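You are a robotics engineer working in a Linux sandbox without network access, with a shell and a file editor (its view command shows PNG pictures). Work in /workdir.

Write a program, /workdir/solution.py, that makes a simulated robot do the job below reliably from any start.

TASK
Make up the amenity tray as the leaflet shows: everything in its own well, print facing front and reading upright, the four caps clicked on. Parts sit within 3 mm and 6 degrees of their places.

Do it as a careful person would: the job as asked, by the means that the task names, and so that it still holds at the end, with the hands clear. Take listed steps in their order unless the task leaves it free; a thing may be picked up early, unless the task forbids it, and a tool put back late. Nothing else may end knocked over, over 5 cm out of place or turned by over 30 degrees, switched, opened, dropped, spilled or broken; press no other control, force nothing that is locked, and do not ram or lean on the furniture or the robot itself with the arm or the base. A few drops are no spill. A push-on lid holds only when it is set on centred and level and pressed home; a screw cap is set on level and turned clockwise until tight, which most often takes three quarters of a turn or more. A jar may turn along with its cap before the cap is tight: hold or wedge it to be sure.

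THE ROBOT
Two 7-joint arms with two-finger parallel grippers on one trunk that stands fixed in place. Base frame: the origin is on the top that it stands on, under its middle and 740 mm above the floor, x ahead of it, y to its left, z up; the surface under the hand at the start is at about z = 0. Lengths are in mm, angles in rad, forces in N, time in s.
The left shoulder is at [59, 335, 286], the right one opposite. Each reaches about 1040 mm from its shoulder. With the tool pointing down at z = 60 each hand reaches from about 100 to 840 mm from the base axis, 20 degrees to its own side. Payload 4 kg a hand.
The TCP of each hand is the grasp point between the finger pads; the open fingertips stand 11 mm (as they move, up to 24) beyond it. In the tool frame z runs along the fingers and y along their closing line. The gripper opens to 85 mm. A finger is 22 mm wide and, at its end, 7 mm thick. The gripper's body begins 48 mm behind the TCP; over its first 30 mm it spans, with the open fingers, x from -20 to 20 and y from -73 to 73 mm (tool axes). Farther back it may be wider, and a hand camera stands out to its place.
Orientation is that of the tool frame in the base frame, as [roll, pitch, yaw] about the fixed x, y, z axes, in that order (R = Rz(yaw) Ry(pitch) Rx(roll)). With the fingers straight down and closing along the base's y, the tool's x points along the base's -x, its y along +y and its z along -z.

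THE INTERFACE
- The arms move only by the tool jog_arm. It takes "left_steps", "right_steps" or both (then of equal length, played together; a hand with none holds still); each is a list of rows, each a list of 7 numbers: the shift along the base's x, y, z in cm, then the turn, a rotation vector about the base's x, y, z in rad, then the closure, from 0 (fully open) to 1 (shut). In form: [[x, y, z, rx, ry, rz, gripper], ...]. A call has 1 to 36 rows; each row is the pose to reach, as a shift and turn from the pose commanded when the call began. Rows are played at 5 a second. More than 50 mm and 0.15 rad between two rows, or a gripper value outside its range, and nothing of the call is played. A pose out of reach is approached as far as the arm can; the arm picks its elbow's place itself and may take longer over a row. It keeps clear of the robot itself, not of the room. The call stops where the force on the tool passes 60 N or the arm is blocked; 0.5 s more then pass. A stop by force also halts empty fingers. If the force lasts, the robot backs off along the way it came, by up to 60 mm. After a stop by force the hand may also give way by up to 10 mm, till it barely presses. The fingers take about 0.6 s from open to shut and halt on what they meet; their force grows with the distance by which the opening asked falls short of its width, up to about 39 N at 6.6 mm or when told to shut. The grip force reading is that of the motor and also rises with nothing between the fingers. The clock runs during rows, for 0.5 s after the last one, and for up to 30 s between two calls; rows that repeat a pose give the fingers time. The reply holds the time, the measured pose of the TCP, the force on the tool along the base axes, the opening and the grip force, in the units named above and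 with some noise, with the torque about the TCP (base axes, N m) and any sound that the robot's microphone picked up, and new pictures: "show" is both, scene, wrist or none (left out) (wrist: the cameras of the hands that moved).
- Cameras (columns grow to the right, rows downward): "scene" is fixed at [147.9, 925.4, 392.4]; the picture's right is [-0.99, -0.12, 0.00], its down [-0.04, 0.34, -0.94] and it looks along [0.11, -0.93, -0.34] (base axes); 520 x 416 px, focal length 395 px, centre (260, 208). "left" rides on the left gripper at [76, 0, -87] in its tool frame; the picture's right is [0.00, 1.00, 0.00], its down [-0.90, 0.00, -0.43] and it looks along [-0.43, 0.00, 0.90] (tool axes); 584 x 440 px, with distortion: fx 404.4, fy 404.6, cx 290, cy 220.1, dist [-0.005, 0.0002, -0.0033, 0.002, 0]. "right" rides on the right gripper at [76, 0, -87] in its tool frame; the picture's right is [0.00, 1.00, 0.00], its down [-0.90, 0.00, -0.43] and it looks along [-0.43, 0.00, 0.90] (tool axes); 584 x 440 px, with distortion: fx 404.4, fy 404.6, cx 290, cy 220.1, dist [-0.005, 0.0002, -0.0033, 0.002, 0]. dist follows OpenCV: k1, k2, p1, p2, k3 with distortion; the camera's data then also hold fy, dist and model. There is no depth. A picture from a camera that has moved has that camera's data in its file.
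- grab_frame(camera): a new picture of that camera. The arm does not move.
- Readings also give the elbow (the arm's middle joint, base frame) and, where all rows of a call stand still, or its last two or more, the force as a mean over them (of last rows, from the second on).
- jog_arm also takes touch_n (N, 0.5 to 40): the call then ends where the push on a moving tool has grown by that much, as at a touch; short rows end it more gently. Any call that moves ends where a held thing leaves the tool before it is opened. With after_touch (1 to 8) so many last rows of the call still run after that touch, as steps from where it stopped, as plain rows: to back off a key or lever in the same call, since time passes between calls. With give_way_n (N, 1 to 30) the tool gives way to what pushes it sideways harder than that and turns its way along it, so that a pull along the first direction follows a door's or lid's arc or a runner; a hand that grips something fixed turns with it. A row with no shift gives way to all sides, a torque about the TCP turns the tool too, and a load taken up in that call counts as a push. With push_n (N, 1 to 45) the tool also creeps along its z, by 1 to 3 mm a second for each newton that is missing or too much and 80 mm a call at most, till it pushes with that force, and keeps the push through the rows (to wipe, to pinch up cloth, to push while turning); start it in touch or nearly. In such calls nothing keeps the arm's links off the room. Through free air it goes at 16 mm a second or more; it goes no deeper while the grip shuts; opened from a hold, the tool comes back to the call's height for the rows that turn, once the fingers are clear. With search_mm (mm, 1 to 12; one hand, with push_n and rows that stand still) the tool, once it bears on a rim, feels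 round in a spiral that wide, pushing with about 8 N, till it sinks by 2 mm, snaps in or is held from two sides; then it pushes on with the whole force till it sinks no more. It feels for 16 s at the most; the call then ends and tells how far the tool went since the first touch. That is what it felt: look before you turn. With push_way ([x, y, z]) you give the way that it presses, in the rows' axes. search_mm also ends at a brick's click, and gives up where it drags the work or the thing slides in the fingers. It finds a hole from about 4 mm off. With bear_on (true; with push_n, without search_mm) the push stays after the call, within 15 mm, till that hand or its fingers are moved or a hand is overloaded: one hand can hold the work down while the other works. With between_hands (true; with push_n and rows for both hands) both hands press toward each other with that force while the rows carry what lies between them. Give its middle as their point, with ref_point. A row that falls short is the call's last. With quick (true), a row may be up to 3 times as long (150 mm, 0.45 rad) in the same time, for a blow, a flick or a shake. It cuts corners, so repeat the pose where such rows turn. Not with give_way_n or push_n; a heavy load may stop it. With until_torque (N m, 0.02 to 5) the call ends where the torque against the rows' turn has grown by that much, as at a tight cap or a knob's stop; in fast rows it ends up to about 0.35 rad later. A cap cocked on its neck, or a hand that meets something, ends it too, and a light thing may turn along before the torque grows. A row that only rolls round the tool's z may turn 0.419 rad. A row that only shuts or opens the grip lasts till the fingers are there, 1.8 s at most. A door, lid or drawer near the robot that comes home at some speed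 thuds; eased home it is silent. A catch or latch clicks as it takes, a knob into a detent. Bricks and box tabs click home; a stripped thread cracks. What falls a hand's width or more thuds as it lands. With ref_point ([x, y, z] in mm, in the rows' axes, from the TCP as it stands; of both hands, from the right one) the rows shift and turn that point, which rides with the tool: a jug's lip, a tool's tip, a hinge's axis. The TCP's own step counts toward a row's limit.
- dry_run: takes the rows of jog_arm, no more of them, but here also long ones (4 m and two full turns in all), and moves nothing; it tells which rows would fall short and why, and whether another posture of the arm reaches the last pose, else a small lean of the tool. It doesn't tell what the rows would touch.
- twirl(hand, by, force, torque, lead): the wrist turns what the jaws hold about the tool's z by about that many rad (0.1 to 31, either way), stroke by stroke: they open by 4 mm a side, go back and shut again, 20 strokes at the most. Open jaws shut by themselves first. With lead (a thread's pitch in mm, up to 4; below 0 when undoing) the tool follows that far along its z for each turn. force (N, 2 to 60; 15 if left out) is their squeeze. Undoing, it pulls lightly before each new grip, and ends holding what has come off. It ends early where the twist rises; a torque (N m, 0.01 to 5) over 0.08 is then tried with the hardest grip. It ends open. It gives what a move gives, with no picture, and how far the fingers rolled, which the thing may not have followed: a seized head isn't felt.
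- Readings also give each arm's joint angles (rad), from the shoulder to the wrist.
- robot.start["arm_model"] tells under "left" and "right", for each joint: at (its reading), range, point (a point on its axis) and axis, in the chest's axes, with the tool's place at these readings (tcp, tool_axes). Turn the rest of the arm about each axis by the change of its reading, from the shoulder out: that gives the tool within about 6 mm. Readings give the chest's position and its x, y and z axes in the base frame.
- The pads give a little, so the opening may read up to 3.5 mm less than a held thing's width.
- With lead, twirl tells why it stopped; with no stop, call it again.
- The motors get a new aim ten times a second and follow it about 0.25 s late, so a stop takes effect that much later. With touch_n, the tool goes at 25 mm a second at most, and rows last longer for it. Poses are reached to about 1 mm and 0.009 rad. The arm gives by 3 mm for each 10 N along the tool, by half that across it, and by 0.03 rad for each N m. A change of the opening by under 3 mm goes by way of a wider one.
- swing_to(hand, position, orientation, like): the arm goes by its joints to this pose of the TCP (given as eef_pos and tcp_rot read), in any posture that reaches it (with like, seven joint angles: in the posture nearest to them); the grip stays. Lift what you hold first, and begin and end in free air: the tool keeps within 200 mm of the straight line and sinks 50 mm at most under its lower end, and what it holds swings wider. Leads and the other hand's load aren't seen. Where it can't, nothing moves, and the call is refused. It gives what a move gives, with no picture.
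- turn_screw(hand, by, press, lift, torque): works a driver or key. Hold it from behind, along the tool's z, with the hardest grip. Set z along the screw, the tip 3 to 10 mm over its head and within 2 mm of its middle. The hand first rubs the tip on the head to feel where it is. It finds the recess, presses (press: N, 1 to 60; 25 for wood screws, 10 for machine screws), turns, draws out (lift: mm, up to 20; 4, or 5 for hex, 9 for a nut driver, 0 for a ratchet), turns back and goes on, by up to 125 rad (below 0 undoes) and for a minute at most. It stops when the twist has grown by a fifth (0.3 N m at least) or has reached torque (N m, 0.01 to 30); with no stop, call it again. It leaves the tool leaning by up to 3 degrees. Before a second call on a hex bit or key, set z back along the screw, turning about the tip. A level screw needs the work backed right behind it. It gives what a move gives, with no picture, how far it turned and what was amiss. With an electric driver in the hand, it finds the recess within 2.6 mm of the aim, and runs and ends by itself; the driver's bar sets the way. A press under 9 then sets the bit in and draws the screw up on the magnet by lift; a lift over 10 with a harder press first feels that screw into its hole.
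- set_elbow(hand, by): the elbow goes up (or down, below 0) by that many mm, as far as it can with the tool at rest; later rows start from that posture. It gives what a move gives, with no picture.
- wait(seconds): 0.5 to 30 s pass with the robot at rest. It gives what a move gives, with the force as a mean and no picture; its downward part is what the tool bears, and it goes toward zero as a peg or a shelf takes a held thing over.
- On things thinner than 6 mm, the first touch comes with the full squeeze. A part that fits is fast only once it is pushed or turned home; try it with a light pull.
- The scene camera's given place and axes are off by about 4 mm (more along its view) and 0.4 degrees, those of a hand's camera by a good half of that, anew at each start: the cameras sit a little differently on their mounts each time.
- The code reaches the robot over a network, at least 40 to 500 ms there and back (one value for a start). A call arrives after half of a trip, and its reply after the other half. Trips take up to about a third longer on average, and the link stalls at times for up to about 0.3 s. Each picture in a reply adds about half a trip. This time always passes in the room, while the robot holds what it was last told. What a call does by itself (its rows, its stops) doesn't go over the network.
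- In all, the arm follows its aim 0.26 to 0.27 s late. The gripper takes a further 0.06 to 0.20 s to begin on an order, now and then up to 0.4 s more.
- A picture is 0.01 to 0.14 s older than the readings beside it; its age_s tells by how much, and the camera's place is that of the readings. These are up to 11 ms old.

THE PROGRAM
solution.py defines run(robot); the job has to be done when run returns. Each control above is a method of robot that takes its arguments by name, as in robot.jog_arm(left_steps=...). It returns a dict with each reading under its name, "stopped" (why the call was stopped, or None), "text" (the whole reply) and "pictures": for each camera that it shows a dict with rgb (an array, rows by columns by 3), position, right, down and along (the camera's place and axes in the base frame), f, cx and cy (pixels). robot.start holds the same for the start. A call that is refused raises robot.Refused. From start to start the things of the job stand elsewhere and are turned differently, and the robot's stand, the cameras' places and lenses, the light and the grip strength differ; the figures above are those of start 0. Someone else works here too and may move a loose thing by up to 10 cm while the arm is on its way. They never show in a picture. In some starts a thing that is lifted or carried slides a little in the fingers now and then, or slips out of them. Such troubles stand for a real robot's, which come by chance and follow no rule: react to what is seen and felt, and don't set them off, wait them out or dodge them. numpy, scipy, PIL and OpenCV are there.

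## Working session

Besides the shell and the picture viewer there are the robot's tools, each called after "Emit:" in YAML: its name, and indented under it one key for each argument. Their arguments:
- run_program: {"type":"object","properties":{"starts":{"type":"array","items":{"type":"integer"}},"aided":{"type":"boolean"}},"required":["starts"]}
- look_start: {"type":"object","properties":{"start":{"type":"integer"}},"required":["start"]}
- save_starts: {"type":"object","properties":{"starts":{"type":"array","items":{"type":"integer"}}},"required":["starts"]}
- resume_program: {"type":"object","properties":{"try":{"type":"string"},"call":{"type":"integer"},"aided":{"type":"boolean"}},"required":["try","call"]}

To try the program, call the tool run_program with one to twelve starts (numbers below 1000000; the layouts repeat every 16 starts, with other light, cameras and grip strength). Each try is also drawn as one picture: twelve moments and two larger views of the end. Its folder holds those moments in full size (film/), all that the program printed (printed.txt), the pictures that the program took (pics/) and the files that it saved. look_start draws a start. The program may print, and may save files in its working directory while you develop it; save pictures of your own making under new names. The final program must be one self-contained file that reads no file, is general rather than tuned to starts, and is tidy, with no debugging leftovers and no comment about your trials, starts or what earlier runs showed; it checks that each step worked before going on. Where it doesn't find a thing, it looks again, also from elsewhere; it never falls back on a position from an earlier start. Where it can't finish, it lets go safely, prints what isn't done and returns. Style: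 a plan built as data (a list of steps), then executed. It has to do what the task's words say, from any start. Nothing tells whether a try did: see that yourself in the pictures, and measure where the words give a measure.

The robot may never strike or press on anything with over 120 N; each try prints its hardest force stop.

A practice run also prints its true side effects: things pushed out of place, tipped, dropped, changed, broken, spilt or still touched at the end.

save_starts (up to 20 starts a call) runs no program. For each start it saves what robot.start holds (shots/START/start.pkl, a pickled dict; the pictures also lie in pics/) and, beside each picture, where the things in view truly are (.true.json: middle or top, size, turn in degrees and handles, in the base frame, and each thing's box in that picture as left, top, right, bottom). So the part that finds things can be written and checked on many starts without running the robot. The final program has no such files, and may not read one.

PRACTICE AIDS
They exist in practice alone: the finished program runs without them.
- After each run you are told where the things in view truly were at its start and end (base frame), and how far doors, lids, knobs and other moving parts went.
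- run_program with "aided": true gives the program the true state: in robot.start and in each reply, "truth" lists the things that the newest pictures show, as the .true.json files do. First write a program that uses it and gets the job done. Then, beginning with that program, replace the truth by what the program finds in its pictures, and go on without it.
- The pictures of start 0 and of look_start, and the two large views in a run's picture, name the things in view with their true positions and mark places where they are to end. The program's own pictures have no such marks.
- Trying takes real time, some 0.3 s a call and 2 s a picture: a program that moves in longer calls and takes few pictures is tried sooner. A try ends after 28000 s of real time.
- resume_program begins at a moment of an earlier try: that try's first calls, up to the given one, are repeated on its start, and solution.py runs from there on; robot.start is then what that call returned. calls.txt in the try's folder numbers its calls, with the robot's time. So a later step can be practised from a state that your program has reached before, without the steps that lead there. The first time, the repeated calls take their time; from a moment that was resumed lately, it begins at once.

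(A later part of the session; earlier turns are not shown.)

View /workdir/v/m.png

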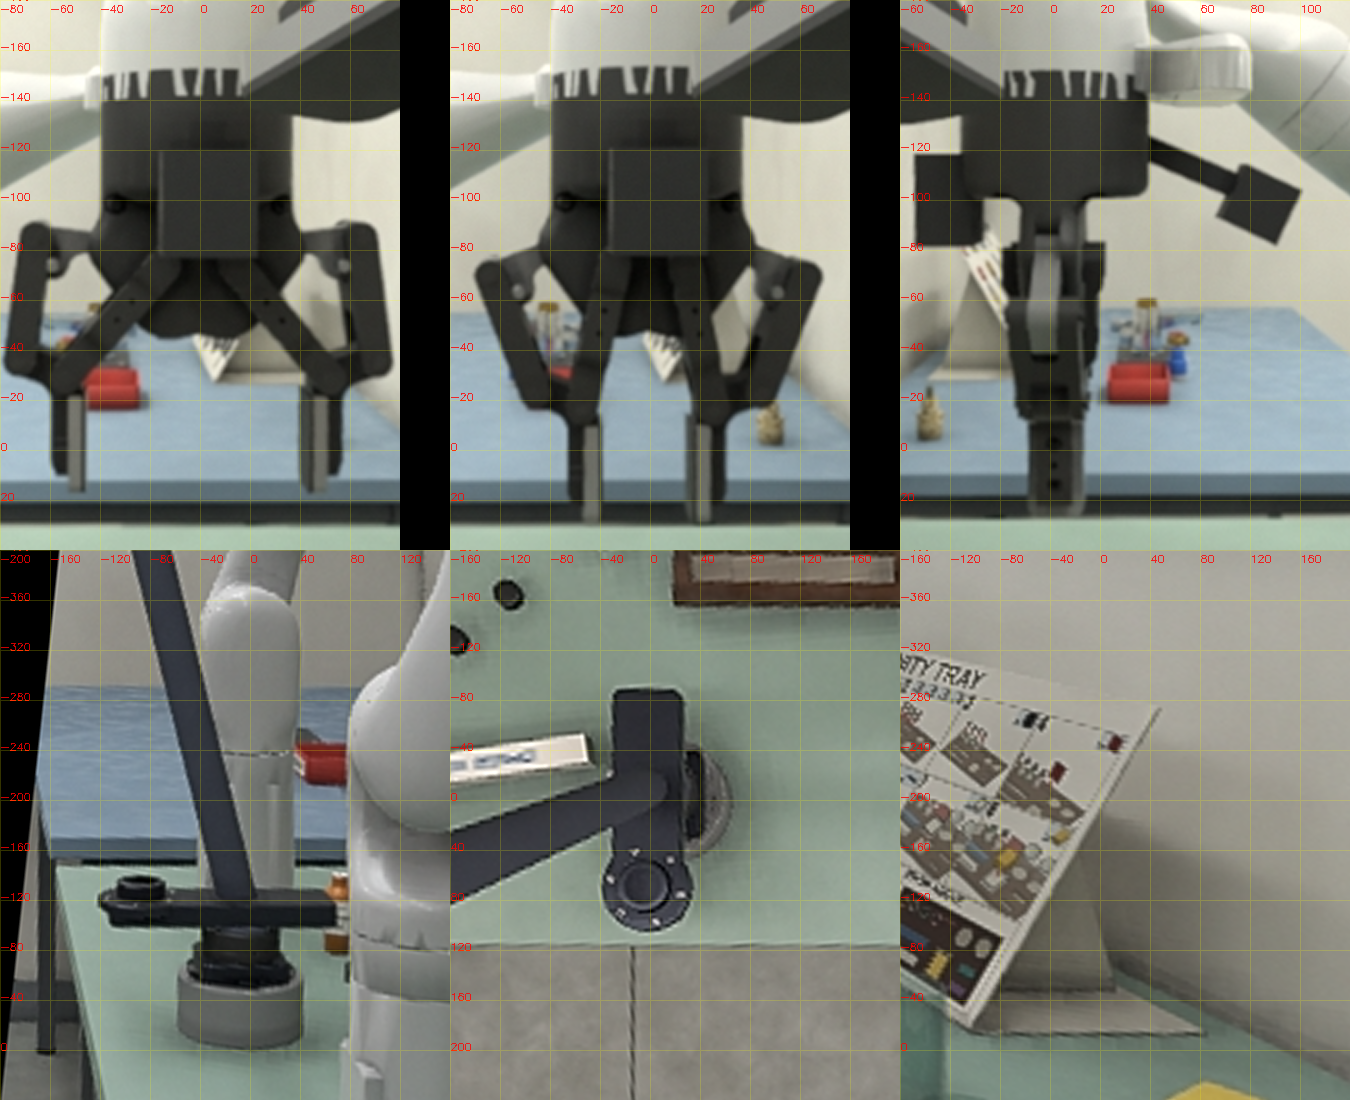

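```bash
mkdir -p /workdir/src; cd /workdir/src; cat > a_head.py <<'E'
"""Make up the amenity tray as the leaflet shows.

The hand cameras are calibrated on the tray, the parts are found by colour and
fitted by their edges, and each one is then picked up, measured in the hand, set
into its well and checked. Lengths are in mm, angles in rad, poses are 4 x 4.
"""
import itertools
from dataclasses import dataclass, field
from functools import cached_property, lru_cache

import cv2
import numpy as np
from scipy import ndimage
from scipy.optimize import least_squares
from scipy.spatial.transform import Rotation

# ------------------------------------------------------------------ geometry

X, Y, Z = np.eye(3)
DOWN = np.diag([-1.0, 1.0, -1.0, 1.0])


class Trouble(Exception):
    """A step did not work; the message says what was seen or felt."""


def make_pose(axes, place):
    pose = np.eye(4)
    pose[:3, :3], pose[:3, 3] = axes, place
    return pose


def shift(x=0.0, y=0.0, z=0.0):
    return make_pose(np.eye(3), (x, y, z))


def turn(vector):
    return make_pose(cv2.Rodrigues(np.asarray(vector, float))[0], 0.0)


def nudge(six):
    """The pose given by three shifts and a rotation vector."""
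    return shift(*six[:3]) @ turn(six[3:])


def standing(x, y, yaw, z=0.0):
    return shift(x, y, z) @ turn(Z * yaw)


def inverse(pose):
    return make_pose(pose[:3, :3].T, -pose[:3, 3] @ pose[:3, :3])


def carry(pose, points):
    """Points of a frame (or of a stack of frames) in the frame above it."""
    return points @ np.swapaxes(pose[..., :3, :3], -1, -2) + (
        pose[:3, 3] if pose.ndim == 2 else pose[..., None, :3, 3])


def turn_vector(pose):
    return Rotation.from_matrix(pose[:3, :3]).as_rotvec()


def yaw_of(pose):
    """The turn about the vertical that is left when the lean is taken out."""
    return np.arctan2(pose[1, 0] - pose[0, 1], pose[0, 0] + pose[1, 1])


def lean_of(pose):
    return np.arccos(np.clip(pose[2, 2], -1.0, 1.0))


def wrap(angle):
    return (angle + np.pi) % (2 * np.pi) - np.pi


def length(vectors):
    return np.linalg.norm(vectors, axis=-1)


def unit(vectors):
    return vectors / np.maximum(length(vectors), 1e-9)[..., None]


def compass(count):
    """So many level unit vectors, evenly spread."""
    angles = np.arange(count) * 2 * np.pi / count
    return np.c_[np.cos(angles), np.sin(angles), np.zeros(count)]


@dataclass
class Solid:
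    """A box about its middle; its upright edges may be rounded, up to a cylinder."""
    pose: np.ndarray
    half: tuple
    radius: float = 0.0

    def moved(self, pose):
        return Solid(pose @ self.pose, self.half, self.radius)

    def distance(self, points):
        out = np.abs((points - self.pose[:3, 3]) @ self.pose[:3, :3]) - self.half
        a, b, up = out[..., 0] + self.radius, out[..., 1] + self.radius, out[..., 2]
        side = np.hypot(np.maximum(a, 0), np.maximum(b, 0)) + np.minimum(np.maximum(a, b), 0) - self.radius
        return np.hypot(np.maximum(side, 0), np.maximum(up, 0)) + np.minimum(np.maximum(side, up), 0)


def cylinder(radius, low, high, x=0.0, y=0.0):
    return Solid(shift(x, y, (low + high) / 2), (radius, radius, (high - low) / 2), radius)


def block(width, depth, height):
    return Solid(shift(z=height / 2), (width / 2, depth / 2, height / 2))


def clearance(points, radii, solids, enough=40.0):
    """The narrowest gap between balls and solids, as far as it is under `enough`."""
    flat = points.reshape(-1, 3)
    low, high = flat.min(0), flat.max(0)
    gap = enough
    for solid in solids:
        middle = solid.pose[:3, 3]
        if length(middle - np.clip(middle, low, high)) - length(np.array(solid.half)) - np.max(radii) < gap:
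            gap = min(gap, np.min(solid.distance(points) - radii))
    return gap


E
cat > f_arm.py <<'E'
# ------------------------------------------------------------------ the arms

FULL_OPENING = 85.0
UPPER_ARM, FOREARM, WRIST_TO_TCP = 421.0, 314.0, 309.5
SHOULDERS = {"left": np.array([60.0, 330.0, 286.0]), "right": np.array([60.0, -330.0, 286.0])}
ROBOT_BODY = [
    *(cylinder(52, 0, 180, x, y) for x, y, _ in SHOULDERS.values()),
    *(cylinder(72, 180, 345, x, y) for x, y, _ in SHOULDERS.values()),
    cylinder(56, 0, 100),
    Solid(shift(-10, 0, 113), (103, 38, 20)),
    cylinder(26, 0, 900).moved(shift(z=110) @ turn(Y * -0.22)),
]


def fingertip(opening):
    """How far the fingertips stand beyond the TCP; they swing on a 57.5 mm link."""
    return np.sqrt(57.5 ** 2 - (opening / 2 - 5.7) ** 2) - 33.2


@lru_cache(maxsize=None)
def hand_balls(opening):
    """The hand as balls in the tool frame: middles and radii."""
    pad, tip = opening / 2, fingertip(opening)
    half = [(x, pad + out, tip - back, 0.0) for x in (-11, -4, 4, 11)
            for out, back in ((0, 0), (7, 0), (0, 12), (0, 24), (13.5, 7), (13.5, 17), (13.5, 28), (13.5, 38))]
    for x in (-9, 9):
        half += [(x * 1.3, pad + 9, tip - 47, 9), (x, 0, -61, 13), (x, 18, -64, 13), (x, 38, -75, 13)]
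        half += [(x, y, z, 9) for y, z in np.linspace((pad + 25, tip - 52), (64, -78), 4)]
    half += [(58, 28, -152, 25)]
    middle = [(83, 0, -100, 27), (-38, 0, -102, 30), (58, 0, -152, 25), (0, 0, -110, 42), (0, 0, -140, 44)]
    middle += [(0, 0, z, 52) for z in range(-175, -330, -35)]
    balls = np.vstack([half, np.array(half) * (1, -1, 1, 1), middle])
    return balls[:, :3], balls[:, 3]


def finger_solids(opening):
    """What the fingers hide from the hand's own camera, in the tool frame."""
    pad, tip = opening / 2, fingertip(opening)
    return [solid for side in (-1, 1) for solid in (
        Solid(shift(0, side * (pad + 7), tip - 19), (12.5, 8.5, 20.5)),
        Solid(shift(0, side * (pad + 17), tip - 58), (21, 19, 21)))]


class Arm:
    """One arm: what it can reach, what it reads, and its moves along lists of poses."""

    def __init__(self, robot, side):
        self.robot, self.side = robot, side
        self.shoulder = SHOULDERS[side]
        self.outward = np.sign(self.shoulder[1])
        self.reply = robot.start
        self.aim = self.pose
        self.opening = FULL_OPENING
        self.lens_fix = np.eye(4)
        self.rest = standing(330, self.outward * 600, self.outward * 1.5, 300) @ DOWN

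    def read(self, name):
        return self.reply[f"{self.side}_{name}"]

    @property
    def pose(self):
        return make_pose(Rotation.from_euler("xyz", self.read("tcp_rot")).as_matrix(), self.read("eef_pos"))

    def posture(self, poses):
        """With the elbow up: the wrist's distance from the shoulder, its bend and its roll."""
        along = poses[..., :3, 2]
        span = poses[..., :3, 3] - along * WRIST_TO_TCP - self.shoulder
        reach, way = length(span), unit(span)
        cosine = np.clip((UPPER_ARM ** 2 + reach ** 2 - FOREARM ** 2) / (2 * UPPER_ARM * reach), -1, 1)[..., None]
        elbow = UPPER_ARM * (way * cosine + unit(Z - way * way[..., 2:]) * np.sqrt(1 - cosine ** 2))
        forearm = unit(span - elbow)
        local = np.einsum("...i,...ij->...j", forearm, poses[..., :3, :3])
        roll = self.outward * np.arctan2(-local[..., 1], local[..., 0])
        return reach, np.arccos(np.clip(local[..., 2], -1, 1)), roll

    def reaches(self, poses):
        reach, bend, _ = self.posture(poses)
        return (reach > 256) & (reach < 715) & (bend > 0.25) & (bend < 1.95)

    def rows(self, poses):
        closure = round(1 - self.opening / FULL_OPENING, 3)
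        rows, last = [], np.zeros(3)
        for pose in poses:
            vector = turn_vector(pose @ inverse(self.aim))
            last = min((vector + unit(vector) * 2 * np.pi * k for k in (0, -1, 1)), key=lambda v: length(v - last))
            rows.append([*np.round((pose - self.aim)[:3, 3] / 10, 2).tolist(), *np.round(last, 4).tolist(), closure])
        return rows

    def could_follow(self, poses):
        sparse = poses[::-max(3, len(poses) // 30 + 1)][::-1]
        try:
            return "fall short" not in self.robot.dry_run(**{f"{self.side}_steps": self.rows(sparse)})["text"]
        except self.robot.Refused:
            return False

    def follow(self, poses, **options):
        """Play one row for each pose; the options hold for the last call. Gives why it stopped, or None."""
        poses = list(poses)
        while poses:
            rows = self.rows(poses[:36])
            count = next((i for i, row in enumerate(rows) if length(np.array(row[3:6])) > 3.0), len(rows))
            aim, poses = poses[count - 1], poses[count:]
            self.reply = self.robot.jog_arm(**{f"{self.side}_steps": rows[:count]}, **({} if poses else options))
            strayed = length((self.pose - aim)[:3, 3]) > 3 or length(turn_vector(self.pose @ inverse(aim))) > 0.03
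            self.aim = self.pose if strayed or self.reply["stopped"] else aim
            if self.reply["stopped"]:
                return self.reply["stopped"]
        return None

    def line(self, goal, step=40.0, **options):
        """Move straight to a pose near by."""
        vector, way = turn_vector(goal @ inverse(self.aim)), (goal - self.aim)[:3, 3]
        count = int(max(length(way) / step, length(vector) / 0.13)) + 1
        return self.follow([make_pose((turn(vector * t) @ self.aim)[:3, :3], self.aim[:3, 3] + way * t)
                            for t in np.arange(1, count + 1) / count], **options)

    def settle(self, goal, point, within=0.6, tries=4):
        """Correct the aim till the readings put `point` (tool frame) straight over its place at the goal."""
        for _ in range(tries):
            miss = carry(goal, point) - carry(self.pose, point)
            twist = turn_vector(goal @ inverse(self.pose))
            if length(miss[:2]) < within and abs(miss[2]) < 1.5 and np.max(np.abs(twist)) < 0.006:
                return
            pivot = carry(self.aim, point)
            self.follow([shift(*(pivot + 0.7 * miss)) @ turn(0.7 * twist) @ shift(*-pivot) @ self.aim])

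    def grip(self, opening):
        self.opening = float(np.clip(opening, 0.0, FULL_OPENING))
        self.follow([self.aim] * 2)

    def route(self, stops, winding, swung):
        """Poses through the stops, straight or swung round the shoulder, with so many extra full turns."""
        def numbers(pose):
            offset, yaw = pose[:3, 3] - self.shoulder, yaw_of(pose @ DOWN)
            bearing = np.arctan2(offset[1], offset[0]) if swung else 0.0
            lean = turn_vector(turn(Z * -bearing) @ pose @ DOWN @ turn(Z * (bearing - yaw)))
            return np.r_[carry(turn(Z * -bearing), offset), lean, bearing, yaw]

        def pose_at(n):
            return shift(*self.shoulder) @ turn(Z * n[6]) @ nudge(n[:6]) @ turn(Z * (n[7] - n[6])) @ DOWN

        knots = np.array([numbers(stop) for stop in stops])
        first, last = knots[0, 7], knots[0, 7] + wrap(knots[-1, 7] - knots[0, 7]) + winding * 2 * np.pi
        knots[:, 7] = np.r_[first, np.linspace(first, last, len(stops) - 2), last]
        poses = []
        for a, b in zip(knots, knots[1:]):
            d = b - a
            far = length(d[:3]) + abs(d[6]) * max(a[0], b[0])
            angle = abs(d[7]) + length(d[3:6]) + abs(d[6]) * max(length(a[3:6]), length(b[3:6]))
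            count = int(np.ceil(max(far / 46, angle / 0.14) - 1e-3))
            poses += [pose_at(a + d * (i + 1) / count) for i in range(count)]
        return np.array(poses or [stops[-1]])

    def roll_needed(self, poses):
        """The farthest that the last joint would have to go on this route."""
        roll = np.unwrap(self.posture(np.r_[[self.aim], poses])[2])
        roll += 2 * np.pi * np.round((self.read("joint angles")[6] - roll[0]) / (2 * np.pi))
        return max(abs(roll[-1]), np.max(np.abs(roll)) - 0.8)


E
cd ..; cat > /tmp/t.py <<'E'
import pickle,glob
exec(open('src/a_head.py').read()+open('src/f_arm.py').read())
class R: pass
rs=[pickle.load(open(f'shots/{s}/start.pkl','rb')) for s in range(5)]+pickle.load(open('runs/003_start2/out.pkl','rb'))[::3]+pickle.load(open('runs/004_start2/out.pkl','rb'))[:6]
for i,r in enumerate(rs):
    R.start=r
    for s in ('left','right'):
        if s=='left' and 5<i<14: continue
        a=Arm(R,s); print(s,np.round(a.posture(a.pose),2),a.read('joint angles'))
E
python3 /tmp/t.py
```

```text
left [508.61   1.19   2.97] [-0.206, 0.367, -0.515, 1.621, 0.19, 1.204, 2.793]
right [566.78   1.41   2.62] [0.175, 0.377, -0.517, 1.384, 0.185, 1.428, 2.454]
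left [549.91   1.22  -3.02] [0.37, 0.527, 0.798, 1.491, -0.384, 1.286, -2.674]
right [597.44   1.5    2.56] [0.393, 0.398, -0.29, 1.251, 0.112, 1.508, 2.475]
left [554.57   1.41   2.96] [-0.48, 0.44, -1.011, 1.426, 0.37, 1.478, 2.62]
right [552.11   1.35   2.92] [-0.456, 0.567, -1.155, 1.436, 0.517, 1.468, 2.449]
left [513.22   1.4    2.83] [-0.667, 0.59, -1.637, 1.59, 0.588, 1.59, 2.169]
right [556.29   1.31   2.58] [0.253, 0.426, -0.463, 1.429, 0.19, 1.33, 2.417]
left [566.65   1.23  -2.84] [0.159, 0.588, 0.792, 1.419, -0.422, 1.307, -2.482]
right [552.91   1.3    2.33] [0.81, 0.384, -0.002, 1.456, 0.0, 1.302, 2.33]
left [510.77   1.42  -2.95] [-1.176, 0.265, -1.239, 1.6, 0.253, 1.457, 3.06]
right [401.24   0.77   1.69] [0.34, 0.227, -0.764, 2.0, 0.866, 0.89, 1.531]
right [477.3    0.59   1.48] [0.646, 0.7, -0.478, 1.738, 1.185, 0.82, 1.276]
right [413.22   0.45   2.21] [-0.014, 0.335, -0.604, 1.962, 0.902, 0.585, 1.925]
right [576.27   1.32   2.64] [0.232, 1.004, -0.794, 1.337, 0.326, 1.33, 2.166]
right [408.68   1.08   2.28] [-0.22, 0.22, -1.246, 1.969, 0.237, 1.11, 2.018]
right [354.59   0.63   1.85] [0.002, 0.452, -0.766, 2.155, 0.482, 0.709, 1.346]
right [435.84   0.96   0.77] [0.321, 0.347, -0.616, 1.887, 0.234, 0.981, 0.529]
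right [ 4.7599e+02  1.0500e+00 -4.5000e-01] [0.403, 0.346, -0.253, 1.749, 0.096, 1.059, -0.546]
right [ 4.2537e+02  7.1000e-01 -2.9000e-01] [0.599, 0.522, -0.323, 1.929, 0.237, 0.73, -0.52]
left [550.41   1.23  -2.34] [0.108, 1.093, -1.756, 1.442, 1.103, 1.794, 3.06]
right [527.21   1.99  -2.27] [-0.995, 1.515, -1.834, 1.538, 0.209, 1.543, 2.744]
```

```bash
cd /workdir/src; cat > b_things.py <<'E'
# ------------------------------------------------------------------ the things

TRAY_TOP, WELL_FLOOR = 18.0, 3.0
TABLE = Solid(shift(300, 0, -50), (1000, 1500, 50))
LEAFLET_SOLIDS = [Solid(turn(X * -0.524) @ shift(z=153), (216, 6, 159)), block(425, 193, 6).moved(shift(y=96)),
                  block(425, 20, 170).moved(shift(y=115))]
CARD_BLOCK = block(80, 32, 14)


@dataclass
class Kind:
    """What parts of one sort share. Their frame has its origin under the middle, the print facing -y."""
    solids: list
    pinches: list  # closing direction, width, reluctance
    heights: tuple  # where it may be pinched, best first
    bite: float  # how far the fingertips go past that point
    turns: int  # in how many turns it fits its well
    aside: float = 0.0  # the pinch is so far off the middle, to keep one end in the camera's view

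    @cached_property
    def holds(self):
        """Ways to hold it: reluctance, width, and the tool's poses in its frame that are alike."""
        holds = []
        for (across, width, cost), (rank, height), lean in itertools.product(
                self.pinches, enumerate(self.heights), np.radians(range(-60, 61, 15))):
            along = carry(turn(across * lean), -Z)
            tool = make_pose(np.c_[np.cross(across, along), across, along],
                             Z * height + np.cross(Z, across) * self.aside + along * (self.bite - fingertip(width)))
            points, radii = hand_balls(width)
            if clearance(carry(tool, points[radii > 0]), radii[radii > 0], self.solids) > 1:
                alike = [turn(Z * 2 * np.pi * i / self.turns) @ tool for i in range(self.turns)]
                holds.append((cost + rank + 8 * abs(lean), width, alike))
        return sorted(holds, key=lambda hold: hold[0])

    @cached_property
    def corners(self):
        grid = np.array(list(itertools.product((-1, -0.5, 0, 0.5, 1), (-1, 1), (-1, 1))))
        return np.vstack([carry(solid.pose, grid * solid.half) for solid in self.solids])


BOTTLE = Kind([cylinder(15, 0, 58), cylinder(10, 58, 72)], [(way, 30, 0.7 * (1 + way[0])) for way in compass(24)], (40, 47), 10, 1)
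CAP = Kind([cylinder(11.5, 0, 15)], [(X, 23, 0)], (6.5, 9.5, 12), 4, 24)
CARD = Kind([block(56, 3, 70)], [(Y, 3, 0), (-Y, 3, 0)], (50, 60), 10, 1)
GLASS = Kind([cylinder(28, 0, 85)], [(X, 56, 0)], (68, 76), 12, 24)
KIT = Kind([block(170, 24, 26)], [(Y, 24, 0), (-Y, 24, 0)], (20, 23), 3, 1, aside=15)
DISH = Kind([block(56, 76, 26)], [(X, 56, 0), (Y, 76, 4)], (20, 23), 3, 2)
SOAP = Kind([block(42, 62, 22)], [(X, 42, 0), (Y, 62, 1)], (12, 15, 18), 3, 2)
BOX = Kind([block(52, 20, 56)], [(Y, 20, 0), (-Y, 20, 0), (X, 52, 1.5), (-X, 52, 1.5)], (40, 46, 51), 8, 1)


@dataclass
class Part:
    name: str
    kind: Kind
    place: np.ndarray  # its pose on the tray
    rests_on: str = "tray"
    pose: np.ndarray = None
    print_seen: bool = False
    placed: bool = False


def make_plan():
    """The leaflet's steps in their order."""
    bottles = [("shampoo", -170), ("conditioner", -124), ("bath gel", -78), ("body lotion", -32)]
    return [
        *(Part(name, BOTTLE, shift(x, 58, WELL_FLOOR)) for name, x in bottles),
        *(Part(f"cap of the {name}", CAP, shift(x, 58, 62), name) for name, x in bottles),
        Part("welcome card", CARD, shift(20, 66, WELL_FLOOR)),
        Part("left glass", GLASS, shift(85, 50, WELL_FLOOR)),
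        Part("right glass", GLASS, shift(157, 50, WELL_FLOOR)),
        Part("blue dental kit", KIT, shift(-100, -12, WELL_FLOOR)),
        Part("white dental kit", KIT, shift(-100, -64, WELL_FLOOR)),
        Part("soap dish", DISH, shift(55, -42, WELL_FLOOR)),
        Part("yellow soap", SOAP, shift(55, -42, 19), "soap dish"),
        Part("shower cap box", BOX, shift(150, -18, WELL_FLOOR)),
        Part("cotton pads box", BOX, shift(150, -68, WELL_FLOOR)),
    ]


E
cat > c_view.py <<'E'
# ------------------------------------------------------------------ pictures

PROFILE_STEP = 0.5


class View:
    """A picture of a hand's camera, with the hand's state when it was taken."""

    def __init__(self, arm):
        picture = arm.reply["pictures"][arm.side]
        self.arm, self.tool, self.opening = arm, arm.pose, arm.read("width")
        self.rgb = np.asarray(picture["rgb"], np.float32)
        axes = Rotation.from_matrix(np.c_[picture["right"], picture["down"], picture["along"]]).as_matrix()
        self.given = make_pose(axes, picture["position"])
        self.focal = np.array([picture["f"], picture.get("fy", picture["f"])])
        self.centre = np.array([picture["cx"], picture["cy"]])
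        self.distortion = picture.get("dist", np.zeros(5))
        self.size = np.array(self.rgb.shape[1::-1])
        self.fingers = [solid.moved(self.tool) for solid in finger_solids(self.opening)]

    @property
    def pose(self):
        return self.given @ self.arm.lens_fix

    @property
    def eye(self):
        return self.pose[:3, 3]

    def project(self, points):
        local = carry(inverse(self.pose), points)
        depth = np.maximum(local[..., 2], 0.3 * length(local[..., :2]) + 1e-6)
        x, y = local[..., 0] / depth, local[..., 1] / depth
        k1, k2, p1, p2, k3 = self.distortion
        r = x * x + y * y
        gain = 1 + r * (k1 + r * (k2 + r * k3))
        return np.stack([x * gain + 2 * p1 * x * y + p2 * (r + 2 * x * x),
                         y * gain + 2 * p2 * x * y + p1 * (r + 2 * y * y)], -1) * self.focal + self.centre

    def on_level(self, pixels, height):
        """Where the rays of these pixels meet a level plane (without the slight distortion)."""
        flat = (np.asarray(pixels) - self.centre) / self.focal
        rays = np.concatenate([flat, np.ones_like(flat[..., :1])], -1) @ self.pose[:3, :3].T
        return self.eye + rays * (height - self.eye[2]) / np.minimum(rays[..., 2:], -0.05)

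    def sees(self, points, solids=(), border=3):
        pixels = self.project(points)
        inside = np.all((pixels > border) & (pixels < self.size - 1 - border), -1)
        return inside & in_sight(self.eye, points, [*self.fingers, *solids])


def in_sight(eye, points, solids):
    """Which points no solid hides from the eye."""
    free = np.ones(points.shape[:-1], bool)
    for solid in solids:
        start = carry(inverse(solid.pose), eye)
        ray = carry(inverse(solid.pose), points) - start + 1e-9
        ends = (np.multiply.outer((-1, 1), solid.half) - start) / ray[..., None, :]
        enter, leave = ends.min(-2).max(-1), ends.max(-2).min(-1)
        if solid.radius:
            a, b = np.sum(ray[..., :2] ** 2, -1), ray[..., :2] @ start[:2]
            root = np.sqrt(np.maximum(b * b - a * (start[:2] @ start[:2] - solid.radius ** 2), 0))
            enter, leave = np.maximum(enter, (-b - root) / a), np.minimum(leave, (root - b) / a)
        free &= np.maximum(enter, 0) >= np.minimum(leave, 1 - 0.5 / length(ray))
    return free


def sample(image, pixels):
    """The image's values at pixels of any shape."""
    flat = pixels.reshape(-1, 2).astype(np.float32)
    padded = np.resize(flat, (len(flat) // 1024 + 1, 1024, 2))
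    values = cv2.remap(image, padded, None, cv2.INTER_LINEAR, borderMode=cv2.BORDER_REPLICATE)
    return values.reshape(-1, *image.shape[2:])[:len(flat)].reshape(pixels.shape[:-1] + image.shape[2:])


class Crossings:
    """Short lines through a picture, across the places where a model's edges should be."""

    def __init__(self, view, pose, points, tangents, reach):
        self.view, self.points = view, points
        self.pixels = view.project(carry(pose, points))
        along = unit(view.project(carry(pose, points + 0.1 * tangents)) - self.pixels)
        self.normals = np.c_[along[:, 1], -along[:, 0]]
        self.offsets = np.arange(-np.ceil(reach) - 1, np.ceil(reach) + 1.1, PROFILE_STEP)
        self.lines = self.pixels[:, None] + self.offsets[:, None] * self.normals[:, None]
        colours = sample(view.rgb, self.lines)
        self.strength = length(ndimage.gaussian_filter1d(colours, 1.3, axis=1, order=1, mode="nearest")) / PROFILE_STEP

    def moved(self, pose):
        """How far along its line each edge lies at this pose, in pixels."""
        return np.sum((self.view.project(carry(pose, self.points)) - self.pixels) * self.normals, -1)

    def found(self, spread):
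        """The offset of the best edge near the middle of each line, and a weight for it."""
        before, here, after = self.strength[:, :-2], self.strength[:, 1:-1], self.strength[:, 2:]
        merit = here * (here >= before) * (here > after) * np.exp(-0.5 * (self.offsets[1:-1] / spread) ** 2)
        at = np.arange(len(merit)), merit.argmax(1)
        between = 0.5 * (before[at] - after[at]) / np.minimum(before[at] - 2 * here[at] + after[at], -1e-6)
        return self.offsets[1:-1][at[1]] + np.clip(between, -1, 1) * PROFILE_STEP, np.clip(merit[at] / 8 - 0.4, 0, 1)


def outline(x, y, z, width, depth=None, spacing=4.0):
    """Points and tangents round a level rectangle, or round a circle if it has no depth."""
    if depth is None:
        out = compass(int(np.pi * width / spacing))
        return out * width / 2 + (x, y, z), np.cross(Z, out)
    corners = np.array([(-1, -1, 0), (1, -1, 0), (1, 1, 0), (-1, 1, 0)]) * (width / 2, depth / 2, 0) + (x, y, z)
    return joined(segment(a, b, spacing) for a, b in zip(corners, np.roll(corners, -1, 0)))


def segment(a, b, spacing):
    count = max(int(length(b - a) / spacing) - 1, 1)
    return np.linspace(a, b, count + 2)[1:-1], np.tile(unit(b - a), (count, 1))


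def joined(pieces):
    return tuple(np.concatenate(column) for column in zip(*pieces))


TRAY_EDGES = joined(outline(x, y, TRAY_TOP, *size) for x, y, *size in [
    (0, 0, 400, 190), (-100, -12, 171.7, 25.7), (-100, -64, 171.7, 25.7), (55, -42, 57.8, 77.8),
    (150, -18, 53.7, 21.7), (150, -68, 53.7, 21.7), (20, 66, 57.3, 3.5), (85, 50, 57.7), (157, 50, 57.7),
    *((x, 58, 31.7) for x in (-170, -124, -78, -32))])


def tray_crossings(view, tray, solids, reach):
    points, tangents = TRAY_EDGES
    seen = view.sees(carry(tray, points), solids, reach + 2)
    return Crossings(view, tray, points[seen], tangents[seen], reach)


def fit_tray(views, tray, solids, calibrate=False):
    """The tray's pose from its edges and, if asked, the camera's true place on the hand."""
    arm = views[0].arm
    for reach in (8, 4, 2):
        sets = [tray_crossings(view, tray, solids, reach) for view in views]
        edges = [crossings.found(0.7 * reach) for crossings in sets]
        fix = np.r_[arm.lens_fix[:3, 3], turn_vector(arm.lens_fix)]

        def misfit(numbers):
            if calibrate:
                arm.lens_fix = nudge(numbers[3:])
            pose = tray @ standing(*numbers[:3])
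            return np.concatenate([(c.moved(pose) - offset) * weight for c, (offset, weight) in zip(sets, edges)])

        best = least_squares(misfit, np.r_[0, 0, 0, fix if calibrate else []], loss="cauchy", f_scale=0.2 * reach, x_scale="jac")
        misfit(best.x)
        tray = tray @ standing(*best.x[:3])
    weight = np.concatenate([weight for _, weight in edges])
    return tray, np.mean((np.abs(best.fun) < 1) & (weight > 0.3))


E
cat > g_plan.py <<'E'
# ------------------------------------------------------------------ planning moves

CRUISE = 108.0  # above everything that stands on the table or the tray
STANDOFF = 75.0
PICK_PLAY, RELEASE_PLAY = 16, 7


def stance_cost(arm, tool, opening, solids, ground):
    """How awkward it is to come to this pose and to leave it again; infinite if it can't be done."""
    sweep = np.array([tool @ shift(z=-back) for back in (0, 20, 45, STANDOFF)] + [shift(z=up) @ tool for up in (30, 100)])
    points, radii = hand_balls(min(opening, FULL_OPENING))
    if not arm.reaches(sweep).all() or clearance(carry(tool, points), radii, ground) < 1.2:
        return np.inf
    gap = clearance(carry(sweep, points), radii, solids, 12.0)
    if gap < 2:
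        return np.inf
    reach, bend, roll = arm.posture(tool)
    return ((12 - gap) ** 2 / 12 + 4 * max(abs(roll) - 2.7, 0) + 5 * max(0.5 - bend, 0)
            + max(reach - 620, 285 - reach, 0) / 15)


def choose_hold(arms, kind, start, goal, solids, ground):
    """The best arm, width and tool poses in the part's frame at the start and at the goal, or None."""
    best, lowest = None, np.inf
    for (cost, width, alike), arm in itertools.product(kind.holds, arms):
        cost += max(-arm.outward * start[1, 3], 0) / 100
        chosen = []
        for pose, play in ((start, PICK_PLAY), (goal, RELEASE_PLAY)):
            if cost < lowest:
                costs = [stance_cost(arm, pose @ grasp, width + play, solids, ground)
                         + 0.1 * abs(wrap(yaw_of(pose @ grasp @ inverse(arm.aim)))) for grasp in alike]
                cost += min(costs)
                chosen.append(alike[np.argmin(costs)])
        if cost < lowest:
            best, lowest = (arm, width, *chosen), cost
    return best


def find_route(arm, goal, solids, load=()):
    """Poses that take the hand, and the corners of its load, clear of everything to the goal."""
    points, radii = hand_balls(round(max(arm.opening, arm.read("width"))))
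    points, radii = np.vstack([points, *load]), np.r_[radii, np.zeros(len(load))]

    def gap(poses):
        return clearance(carry(poses, points), radii, solids, 16.0)

    def raised(pose, level):
        return shift(z=max(level - np.min(carry(pose, points)[:, 2] - radii), 0)) @ pose

    needed = min(gap(np.array([arm.aim, goal])) - 1, 12)
    middle = np.array([330, (arm.aim[1, 3] + goal[1, 3]) / 2])
    vias = [[], [middle], [(350, arm.aim[1, 3]), (350, goal[1, 3])]]
    for level, via, swung in itertools.product((CRUISE, CRUISE + 70, 290, 380), vias, (False, True)):
        first, last = raised(arm.aim, level), raised(goal, level)
        between = [make_pose(DOWN[:3, :3], (*place, max(first[2, 3], last[2, 3]))) for place in via]
        routes = [arm.route([arm.aim, first, *between, last, goal], winding, swung) for winding in (0, -1, 1)]
        for poses in routes:
            if (arm.roll_needed(poses) < 3.3 and arm.reaches(poses[1:]).all() and gap(poses) >= needed
                    and arm.could_follow(poses)):
                return poses
    raise Trouble(f"the {arm.side} hand has no clear way")


E
cd ..; cat > dev_common.py <<'E'
import pickle, time
np.set_printoptions(suppress=True, precision=2, linewidth=200)
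class Spy:
    """dev wrapper: keeps the truth and all pictures"""
    def __init__(s, robot):
        s.robot=robot; s.Refused=robot.Refused; s.start=robot.start; s.n=0; s.log=[]; s.truth={}; s.tag=''; s.note(robot.start)
    def note(s,r):
        if r.get('truth') and r.get('pictures'):
            s.last_truth=r['truth']
            for n in {t['name'] for t in r['truth']}: s.truth[n]=[t for t in r['truth'] if t['name']==n]
        if r.get('pictures'):
            s.log.append(dict(r,call=s.n,tag=s.tag,pictures={k:dict(v,rgb=cv2.imencode('.png',np.asarray(v['rgb']))[1]) for k,v in r['pictures'].items()}))
    def __getattr__(s,k):
        def f(**kw):
            r=getattr(s.robot,k)(**kw); s.n+=1; s.note(r); return r
        return f
    def save(s): pickle.dump(s.log,open('log.pkl','wb'))
def true_pose(t): return standing(t['centre'][0],t['centre'][1],np.radians(t['yaw']),t['foot_top_z'][0])
def extra(r): return {k:v for k,v in r.items() if not any(w in k for w in('left_','right_','chest','text','truth','pictures','joints allow')) and v is not None}
def six(P): return np.r_[P[:3,3],np.degrees(turn_vector(P))]
E
cat > e4.py <<'E'
def run(robot):
    robot=Spy(robot)
    try: run2(robot)
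    finally: robot.save()
def run2(robot):
    arms=[Arm(robot,s) for s in SHOULDERS]
    parts=make_plan()
    tr=robot.start['truth']
    tray=true_pose(tr[0])
    caps=[standing(x,y,0) for x,y in [(244,162),(280,297),(202,380)]]
    glasses=[true_pose(t) for t in tr if 'glass' in t['name']]
    for p in parts:
        if p.kind is CAP: p.pose=caps.pop(0) if caps else None
        elif p.kind is GLASS: p.pose=glasses.pop(0)
        else: p.pose=true_pose([t for t in tr if p.name in t['name']][0])
    parts=[p for p in parts if p.pose is not None]
    fixed=ROBOT_BODY+[s.moved(standing(550,-80,-np.pi/2)) for s in LEAFLET_SOLIDS]
    def things(without=None): return [s.moved(p.pose) for p in parts if p is not without for s in p.kind.solids]
    def travel(arm,goal,part=None,held=None,look=False):
        poses=find_route(arm,goal,fixed+things(part),carry(held,part.kind.corners) if part else ())
        why=arm.follow([*poses,*[goal]*(2*look)],**({'show':'wrist'} if look else {}))
        if why: print('   STOP',why)
        if look: return View(arm)
    for arm in arms: travel(arm,arm.rest)
    for arm in arms:
        views=[]
        for yaw,u,h in ((.8,-60,230),(1.6,60,130),(3.0,-60,130),(3.9,0,250)):
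            c=carry(tray,np.array([u*arm.outward,0,18.]))
            views.append(travel(arm,standing(c[0],c[1],yaw*arm.outward,h)@DOWN@shift(x=(h+70)*.3-76),look=True))
        t2,q=fit_tray(views,tray,things(),True)
        print('calib',six(arm.lens_fix),six(t2),q,[six(inverse(t2)@fit_tray([v],t2,things())[0])[[0,1,5]] for v in views])
        travel(arm,arm.rest)
    tray=t2; last=None
    for p in parts:
        robot.tag=p.name
        goal=tray@p.place
        under=[q for q in parts if q.name==p.rests_on]
        ground=[TABLE,block(400,190,18).moved(tray)]+[s.moved(q.pose) for q in under for s in q.kind.solids]
        sol=fixed+[s.moved(q.pose) for q in parts if q is not p and q.name!=p.rests_on for s in q.kind.solids]
        t0=time.time(); h=choose_hold(arms,p.kind,p.pose,goal,sol,ground)
        if h is None: print(p.name,'NO HOLD'); continue
        arm,w,g0,g1=h
        print(p.name,'call',robot.n,arm.side,w,six(g0@DOWN),'%.1fs'%(time.time()-t0))
        if last is not None and last is not arm: travel(last,last.rest)
        last=arm
        tool=p.pose@g0; arm.opening=85
        travel(arm,tool@shift(z=-STANDOFF),look=True)
        arm.opening=min(85,w+PICK_PLAY)
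        why=arm.line(tool,touch_n=6)
        if why: print('  approach',why)
        arm.settle(tool,Z*20)
        arm.grip(0); print('  width',arm.read('width'),arm.read('finger_force'),arm.read('contact_force'),six(inverse(tool)@arm.pose))
        arm.follow([arm.aim],show='wrist')
        held=inverse(g1)
        depth=13 if p.kind is CAP else 15
        over=shift(z=depth+8)@goal@g1
        v=travel(arm,over,p,held,look=True)
        t3,q=fit_tray([v],tray,things(p)+[s.moved(v.tool@held) for s in p.kind.solids])
        print('  tray',six(inverse(goal)@t3@p.place),q)
        goal=t3@p.place
        arm.settle(shift(z=depth+4)@goal@g1,held[:3,3])
        rel=lambda:six(inverse(goal)@arm.pose@held)
        print('  over',rel())
        why=arm.line(shift(z=-3)@goal@g1,step=2.5,touch_n=3)
        print('  down',rel(),arm.read('contact_force'),extra(arm.reply))
        if rel()[2]>4:
            arm.follow([arm.aim]*3,push_n=30 if p.kind is CAP else 8,search_mm=3,push_way=[0,0,-1]); arm.aim=arm.pose
            print('  search',rel(),arm.read('contact_force'),extra(arm.reply))
        arm.grip(w+RELEASE_PLAY)
        arm.line(arm.aim@shift(z=-STANDOFF)); arm.opening=85
        arm.follow([arm.aim]*2,show='wrist')
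        p.pose=goal
        t=min(robot.last_truth[1:],key=lambda t:length(np.array(t['centre'])-carry(goal,Z*p.kind.corners[:,2].max()/2)))
        print('  true',t['name'],six(inverse(goal)@true_pose(t))[[0,1,2,5]],t['tilt'],t['foot_top_z'])
E
cat src/{a_head,b_things,c_view,f_arm,g_plan}.py dev_common.py e4.py > solution.py
```

```text
(no output)
```

Emit:
run_program:
  starts: [2]
  aided: true

```text
start 2: the program crashed; ended at 374 s after 181 calls; force stops 0; side effects: tooth glass is still touched; picture: runs/006_start2/film.png
truly, at the start (base frame, mm): amenity tray middle [320.0, -100.0, 9.0], turned -90.0 degrees; little shampoo bottle middle [304.0, 151.0, 36.0], turned 33.0 degrees; little conditioner bottle middle [479.0, -14.0, 36.0], turned -87.0 degrees; little bath gel bottle middle [413.0, 140.0, 36.0], turned -105.0 degrees; little body lotion bottle middle [162.0, -57.0, 36.0], turned 64.0 degrees; tooth glass middle [532.0, -442.0, 43.0], turned -173.0 degrees; tooth glass middle [109.0, -420.0, 43.0], turned 178.0 degrees; blue dental kit middle [576.0, 182.0, 13.0], turned -161.0 degrees; white dental kit middle [581.0, 358.0, 13.0], turned 152.0 degrees; shower cap box middle [361.0, -376.0, 28.0], turned 124.0 degrees; cotton pads box middle [360.0, -499.0, 28.0], turned -84.0 degrees; china soap dish middle [274.0, -386.0, 13.0], turned -29.0 degrees; yellow soap middle [439.0, -394.0, 11.0], turned 91.0 degrees; welcome card middle [483.0, -176.0, 38.0], turned -99.0 degrees; little black cap middle [244.0, 162.0, 8.0], turned -35.0 degrees; little black cap middle [280.0, 297.0, 8.0], turned 111.0 degrees
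truly, at the end (base frame, mm): amenity tray middle [320.0, -100.0, 9.0], turned -90.0 degrees; little shampoo bottle middle [379.0, 70.0, 42.0], turned -88.0 degrees; little conditioner bottle middle [378.0, 24.0, 42.0], turned -90.0 degrees; little bath gel bottle middle [378.0, -22.0, 42.0], turned -89.0 degrees; little body lotion bottle middle [379.0, -67.0, 42.0], turned -90.0 degrees; tooth glass middle [369.0, -185.0, 49.0], turned -180.0 degrees; tooth glass middle [109.0, -420.0, 43.0], turned 178.0 degrees; blue dental kit middle [576.0, 182.0, 13.0], turned -161.0 degrees; white dental kit middle [581.0, 358.0, 13.0], turned 152.0 degrees; shower cap box middle [361.0, -376.0, 28.0], turned 124.0 degrees; cotton pads box middle [360.0, -499.0, 28.0], turned -84.0 degrees; china soap dish middle [274.0, -386.0, 13.0], turned -29.0 degrees; yellow soap middle [439.0, -394.0, 11.0], turned 91.0 degrees; welcome card middle [386.0, -119.0, 41.0], turned -90.0 degrees; little black cap middle [379.0, 71.0, 75.0], turned -33.0 degrees; little black cap middle [378.0, 24.0, 75.0], turned 36.0 degrees
0.11  0.1 ]
  down [-1.19 -0.9  14.95 -0.09  0.11  0.16] [0.1, 0.4, 0.1] {'stopped': "stopped in row 4 (right hand): the force on the tool changed by as much as was asked; the commanded pose now lies on the row's line, as far along as the tool got", 'clock': 319.9, 'stopped in row 4 (right hand)': "the force on the tool changed by as much as was asked; the commanded pose now lies on the row's line, as far along as the tool got"}
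  search [-0.91  1.68  2.99 -1.81 -0.23 -0.02] [-0.9, -0.2, 0.8] {'stopped': 'stopped in row 3 (right hand): it sank and bears again, or is held from two sides; the commanded pose is now the measured one', 'clock': 326.9, 'the right tool went since the first touch': [4.4, 0.3, -12.0], 'stopped in row 3 (right hand)': 'it sank and bears again, or is held from two sides; the commanded pose is now the measured one'}
  true welcome card [-0.76  1.5   3.    0.09] 0 [6.0, 76.0]
left glass call 159 right 56 [ 0.   0.  75.8  0.   0.  90. ] 0.1s
  width 55.5 22.6 [-0.6, -0.6, 2.7] [ 0.47  0.26 -0.4  -0.02  0.   -0.  ]
  tray [0.01 0.17 0.   0.   0.   0.06] 0.808695652173913
  over [ 0.09 -0.19 20.3   0.09 -0.11  0.14]
  down [-0.11  0.12  3.4   0.09 -0.11  0.14] [0.5, -0.5, -0.1] {'stopped': "stopped in row 9 (right hand): the force on the tool changed by as much as was asked; the commanded pose now lies on the row's line, as far along as the tool got", 'clock': 354.7, 'stopped in row 9 (right hand)': "the force on the tool changed by as much as was asked; the commanded pose now lies on the row's line, as far along as the tool got"}
  true tooth glass [  0.44   0.19   3.   -90.04] 0 [6.0, 91.0]
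right glass call 175 right 56 [ -1.95   3.38  74.75 -15.69 -27.18 -58.57] 0.1s
  width 55.7 22.6 [-0.6, -0.3, -0.3] [-0.44 -0.14  0.32 -0.07 -0.2   0.24]
Traceback (most recent call last):
  File "solution.py", line 603, in run
    try: run2(robot)
         ~~~~^^^^^^^
  File "solution.py", line 657, in run2
    v=travel(arm,over,p,held,look=True)
  File "solution.py", line 620, in travel
    poses=find_route(arm,goal,fixed+things(part),carry(held,part.kind.corners) if part else ())
  File "solution.py", line 578, in find_route
    raise Trouble(f"the {arm.side} hand has no clear way")
<run_path>.Trouble: the right hand has no clear way
```

```bash
cd /workdir; sed -E "s/'stopped in row [^:]*': [\"'][^}]*//; s/the force on the tool changed by as much as was asked; the commanded pose now lies on the row's line, as far along as the tool got/TOUCH/; s/; the commanded pose is now the measured one//" runs/006*/printed.txt | head -62 | cut -c1-330; tail -5 runs/006*/calls.txt
```

```text
calib [-0.5  -0.98 -1.61  0.03  0.26  0.01] [320.06 -99.92   0.    -0.    -0.   -90.07] 0.9377064653138273 [array([ 0.03, -0.05, -0.05]), array([-0.04,  0.  , -0.02]), array([0.05, 0.04, 0.03]), array([-0.03, -0.01,  0.03])]
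calib [ 0.3   1.2  -0.66 -0.09 -0.19  0.05] [318.67 -99.53   0.    -0.    -0.   -90.02] 0.9314796425024826 [array([-0.15, -0.09,  0.05]), array([0.26, 0.  , 0.  ]), array([0.01, 0.02, 0.01]), array([-0.07,  0.  , -0.01])]
shampoo call 24 left 30 [ 0.    0.   53.54  0.    0.   90.  ] 0.1s
  width 30.1 22.4 [-0.1, 0.0, -0.9] [ 0.53  0.1  -0.66  0.32 -0.11  0.07]
  tray [ 0.31  1.37  0.    0.    0.   -0.04] 0.9246575342465754
  over [ 0.44  0.08 19.86 -0.23 -0.32 -0.15]
  down [ 1.03 -0.2   3.66 -0.   -0.21 -0.15] [-0.7, -0.7, 0.8] {'stopped': "stopped in row 9 (left hand): TOUCH", 'clock': 73.5, }
  true little shampoo bottle [ 1.14 -0.1   3.    0.06] 0 [6.0, 78.0]
conditioner call 37 right 30 [ 0.    0.   53.54  0.    0.   15.  ] 0.0s
  width 29.6 22.6 [0.3, -0.2, 0.7] [-0.5   0.57  0.44 -0.09  0.06  0.17]
  tray [ 0.14 -0.11  0.    0.    0.   -0.02] 0.9364161849710982
  over [-0.37  0.18 19.66  0.31  0.08 -0.28]
  down [ 0.22  1.45  2.66  0.28  0.19 -0.28] [-0.3, -0.5, 0.6] {'stopped': "stopped in row 10 (right hand): TOUCH", 'clock': 100.5, }
  true little conditioner bottle [0.3  1.39 3.   0.04] 0 [6.0, 78.0]
bath gel call 51 left 30 [  0.     0.    53.54   0.     0.   165.  ] 0.0s
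  width 29.5 22.7 [0.0, 0.5, -0.2] [ 0.07 -0.27 -0.06 -0.32  0.17  0.21]
  tray [ 0.54  1.57  0.    0.    0.   -0.07] 0.943502824858757
  over [-0.18 -0.23 18.66 -0.27 -0.22 -0.22]
  down [ 1.4   0.18  3.06 -0.15  0.22  0.3 ] [-0.1, 0.3, 0.3] {'stopped': "stopped in row 9 (left hand): TOUCH", 'clock': 136.0, }
  true little bath gel bottle [-0.09  0.73  3.    0.09] 0 [6.0, 78.0]
body lotion call 72 left 30 [  0.     0.    53.54   0.     0.   150.  ] 0.0s
  width 30.0 22.9 [-0.6, -0.2, 0.1] [ 0.47 -0.52 -0.26 -0.21  0.4   0.2 ]
  tray [0.29 1.41 0.   0.   0.   0.01] 0.9629629629629629
  over [-0.25  0.02 19.66  0.12 -0.2   0.04]
  down [-0.05 -0.68  3.16  0.12 -0.2   0.04] [-0.9, -0.1, 1.2] {'stopped': "stopped in row 8 (left hand): TOUCH", 'clock': 168.4, }
  true little body lotion bottle [-0.84 -0.1   3.    0.02] 0 [6.0, 78.0]
cap of the shampoo call 89 right 23 [  0.     0.    26.51  -0.    -0.   -90.  ] 0.1s
  width 22.7 22.7 [-0.1, 0.3, 0.0] [-0.4  -0.5  -0.49 -0.03  0.11  0.27]
  tray [ 0.05 -0.27  0.    0.    0.    0.05] 0.93125
  over [-0.1  -0.12 18.49 -0.09 -0.23 -0.24]
  down [-0.4   0.08 15.39 -0.09 -0.23 -0.24] [-0.4, -0.5, 1.0] {'stopped': "stopped in row 4 (right hand): TOUCH", 'clock': 201.4, }
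  search [-0.79  2.18  0.79 -0.09  0.63  0.39] [-0.2, -0.5, 0.0] {'stopped': 'stopped in row 3 (right hand): it sank and bears again, or is held from two sides', 'clock': 218.6, 'the right tool went since the first touch': [1.2, 0.5, -5.5], 'heard': 'snap', }
  true little black cap [-0.6   1.53  6.   56.97] 0 [68.0, 83.0]
cap of the conditioner call 108 left 23 [  5.    -1.34  28.83  21.55  -2.84 163.69] 0.1s
  width 22.7 22.4 [0.0, 0.5, 0.5] [ 0.61 -0.44 -0.45  0.01 -0.3   0.18]
  tray [ 0.46  1.57  0.    0.    0.   -0.06] 0.8917525773195877
  over [ 0.12  0.41 17.06 -0.2  -0.22  0.01]
  down [ 0.59  0.32  6.96 -0.2  -0.16 -0.05] [0.0, -0.4, 0.6] {'stopped': "stopped in row 6 (left hand): TOUCH", 'clock': 249.1, }
  search [ 1.4   0.63 -2.11 -0.58  1.22 -0.05] [-0.1, -0.2, 1.6] {'stopped': 'stopped in row 3 (left hand): it sank and bears again, or is held from two sides', 'clock': 252.3, 'the left tool went since the first touch': [0.1, -1.3, -8.9], 'heard': 'snap', }
  true little black cap [ -0.01  -0.29   6.   126.08] 0 [68.0, 83.0]
cap of the bath gel call 125 left 23 [  8.66  -5.    26.83  39.   -10.45 145.55] 0.2s
  width 22.7 23.3 [-0.1, -0.5, 0.5] [ 0.29  0.38  0.21 -0.17  0.09  0.07]
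  tray [-0.19  1.35  0.    0.    0.    0.03] 0.947136563876652
  over [-0.4  -0.24 17.29  0.23  0.08 -0.04]
  down [ 0.3   0.56  6.19  0.23  0.08 -0.04] [-1.0, -0.9, 0.2] {'stopped': "stopped in row 7 (left hand): TOUCH", 'clock': 279.4, }
  search [2.81 0.39 0.69 0.2  3.29 0.76] [-0.3, 0.2, 1.9] {'stopped': 'stopped in row 3 (left hand): it sank and bears again, or is held from two sides', 'clock': 289.8, 'the left tool went since the first touch': [-0.2, -3.6, -5.6], 'heard': 'snap', }
  true little bath gel bottle [  0.64  -0.05 -56.     0.99] 0 [6.0, 78.0]
welcome card call 141 right 3 [ 0.    0.   64.15  0.    0.    0.  ] 0.0s
  width 2.9 17.9 [0.0, 0.1, 0.0] [-0.37 -0.45  0.35  0.21  0.23 -0.19]
  tray [ 0.2  -0.17  0.    0.    0.   -0.06] 0.8045112781954887
  over [-0.19 -0.53 20.45 -0.21  0.11  0.1 ]
  down [-1.19 -0.9  14.95 -0.09  0.11  0.16] [0.1, 0.4, 0.1] {'stopped': "stopped in row 4 (right hand): TOUCH", 'clock': 319.9, }
  search [-0.91  1.68  2.99 -1.81 -0.23 -0.02] [-0.9, -0.2, 0.8] {'stopped': 'stopped in row 3 (right hand): it sank and bears again, or is held from two sides', 'clock': 326.9, 'the right tool went since the first touch': [4.4, 0.3, -12.0], }
  true welcome card [-0.76  1.5   3.    0.09] 0 [6.0, 76.0]
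left glass call 159 right 56 [ 0.   0.  75.8  0.   0.  90. ] 0.1s
  width 55.5 22.6 [-0.6, -0.6, 2.7] [ 0.47  0.26 -0.4  -0.02  0.   -0.  ]
  tray [0.01 0.17 0.   0.   0.   0.06] 0.808695652173913
  over [ 0.09 -0.19 20.3   0.09 -0.11  0.14]
  down [-0.11  0.12  3.4   0.09 -0.11  0.14] [0.5, -0.5, -0.1] {'stopped': "stopped in row 9 (right hand): TOUCH", 'clock': 354.7, }
  true tooth glass [  0.44   0.19   3.   -90.04] 0 [6.0, 91.0]
right glass call 175 right 56 [ -1.95   3.38  74.75 -15.69 -27.18 -58.57] 0.1s
  width 55.7 22.6 [-0.6, -0.3, -0.3] [-0.44 -0.14  0.32 -0.07 -0.2   0.24]
177 365.3 s jog_arm
178 369.3 s jog_arm
179 370.4 s jog_arm
180 372.5 s jog_arm
181 373.6 s jog_arm
```

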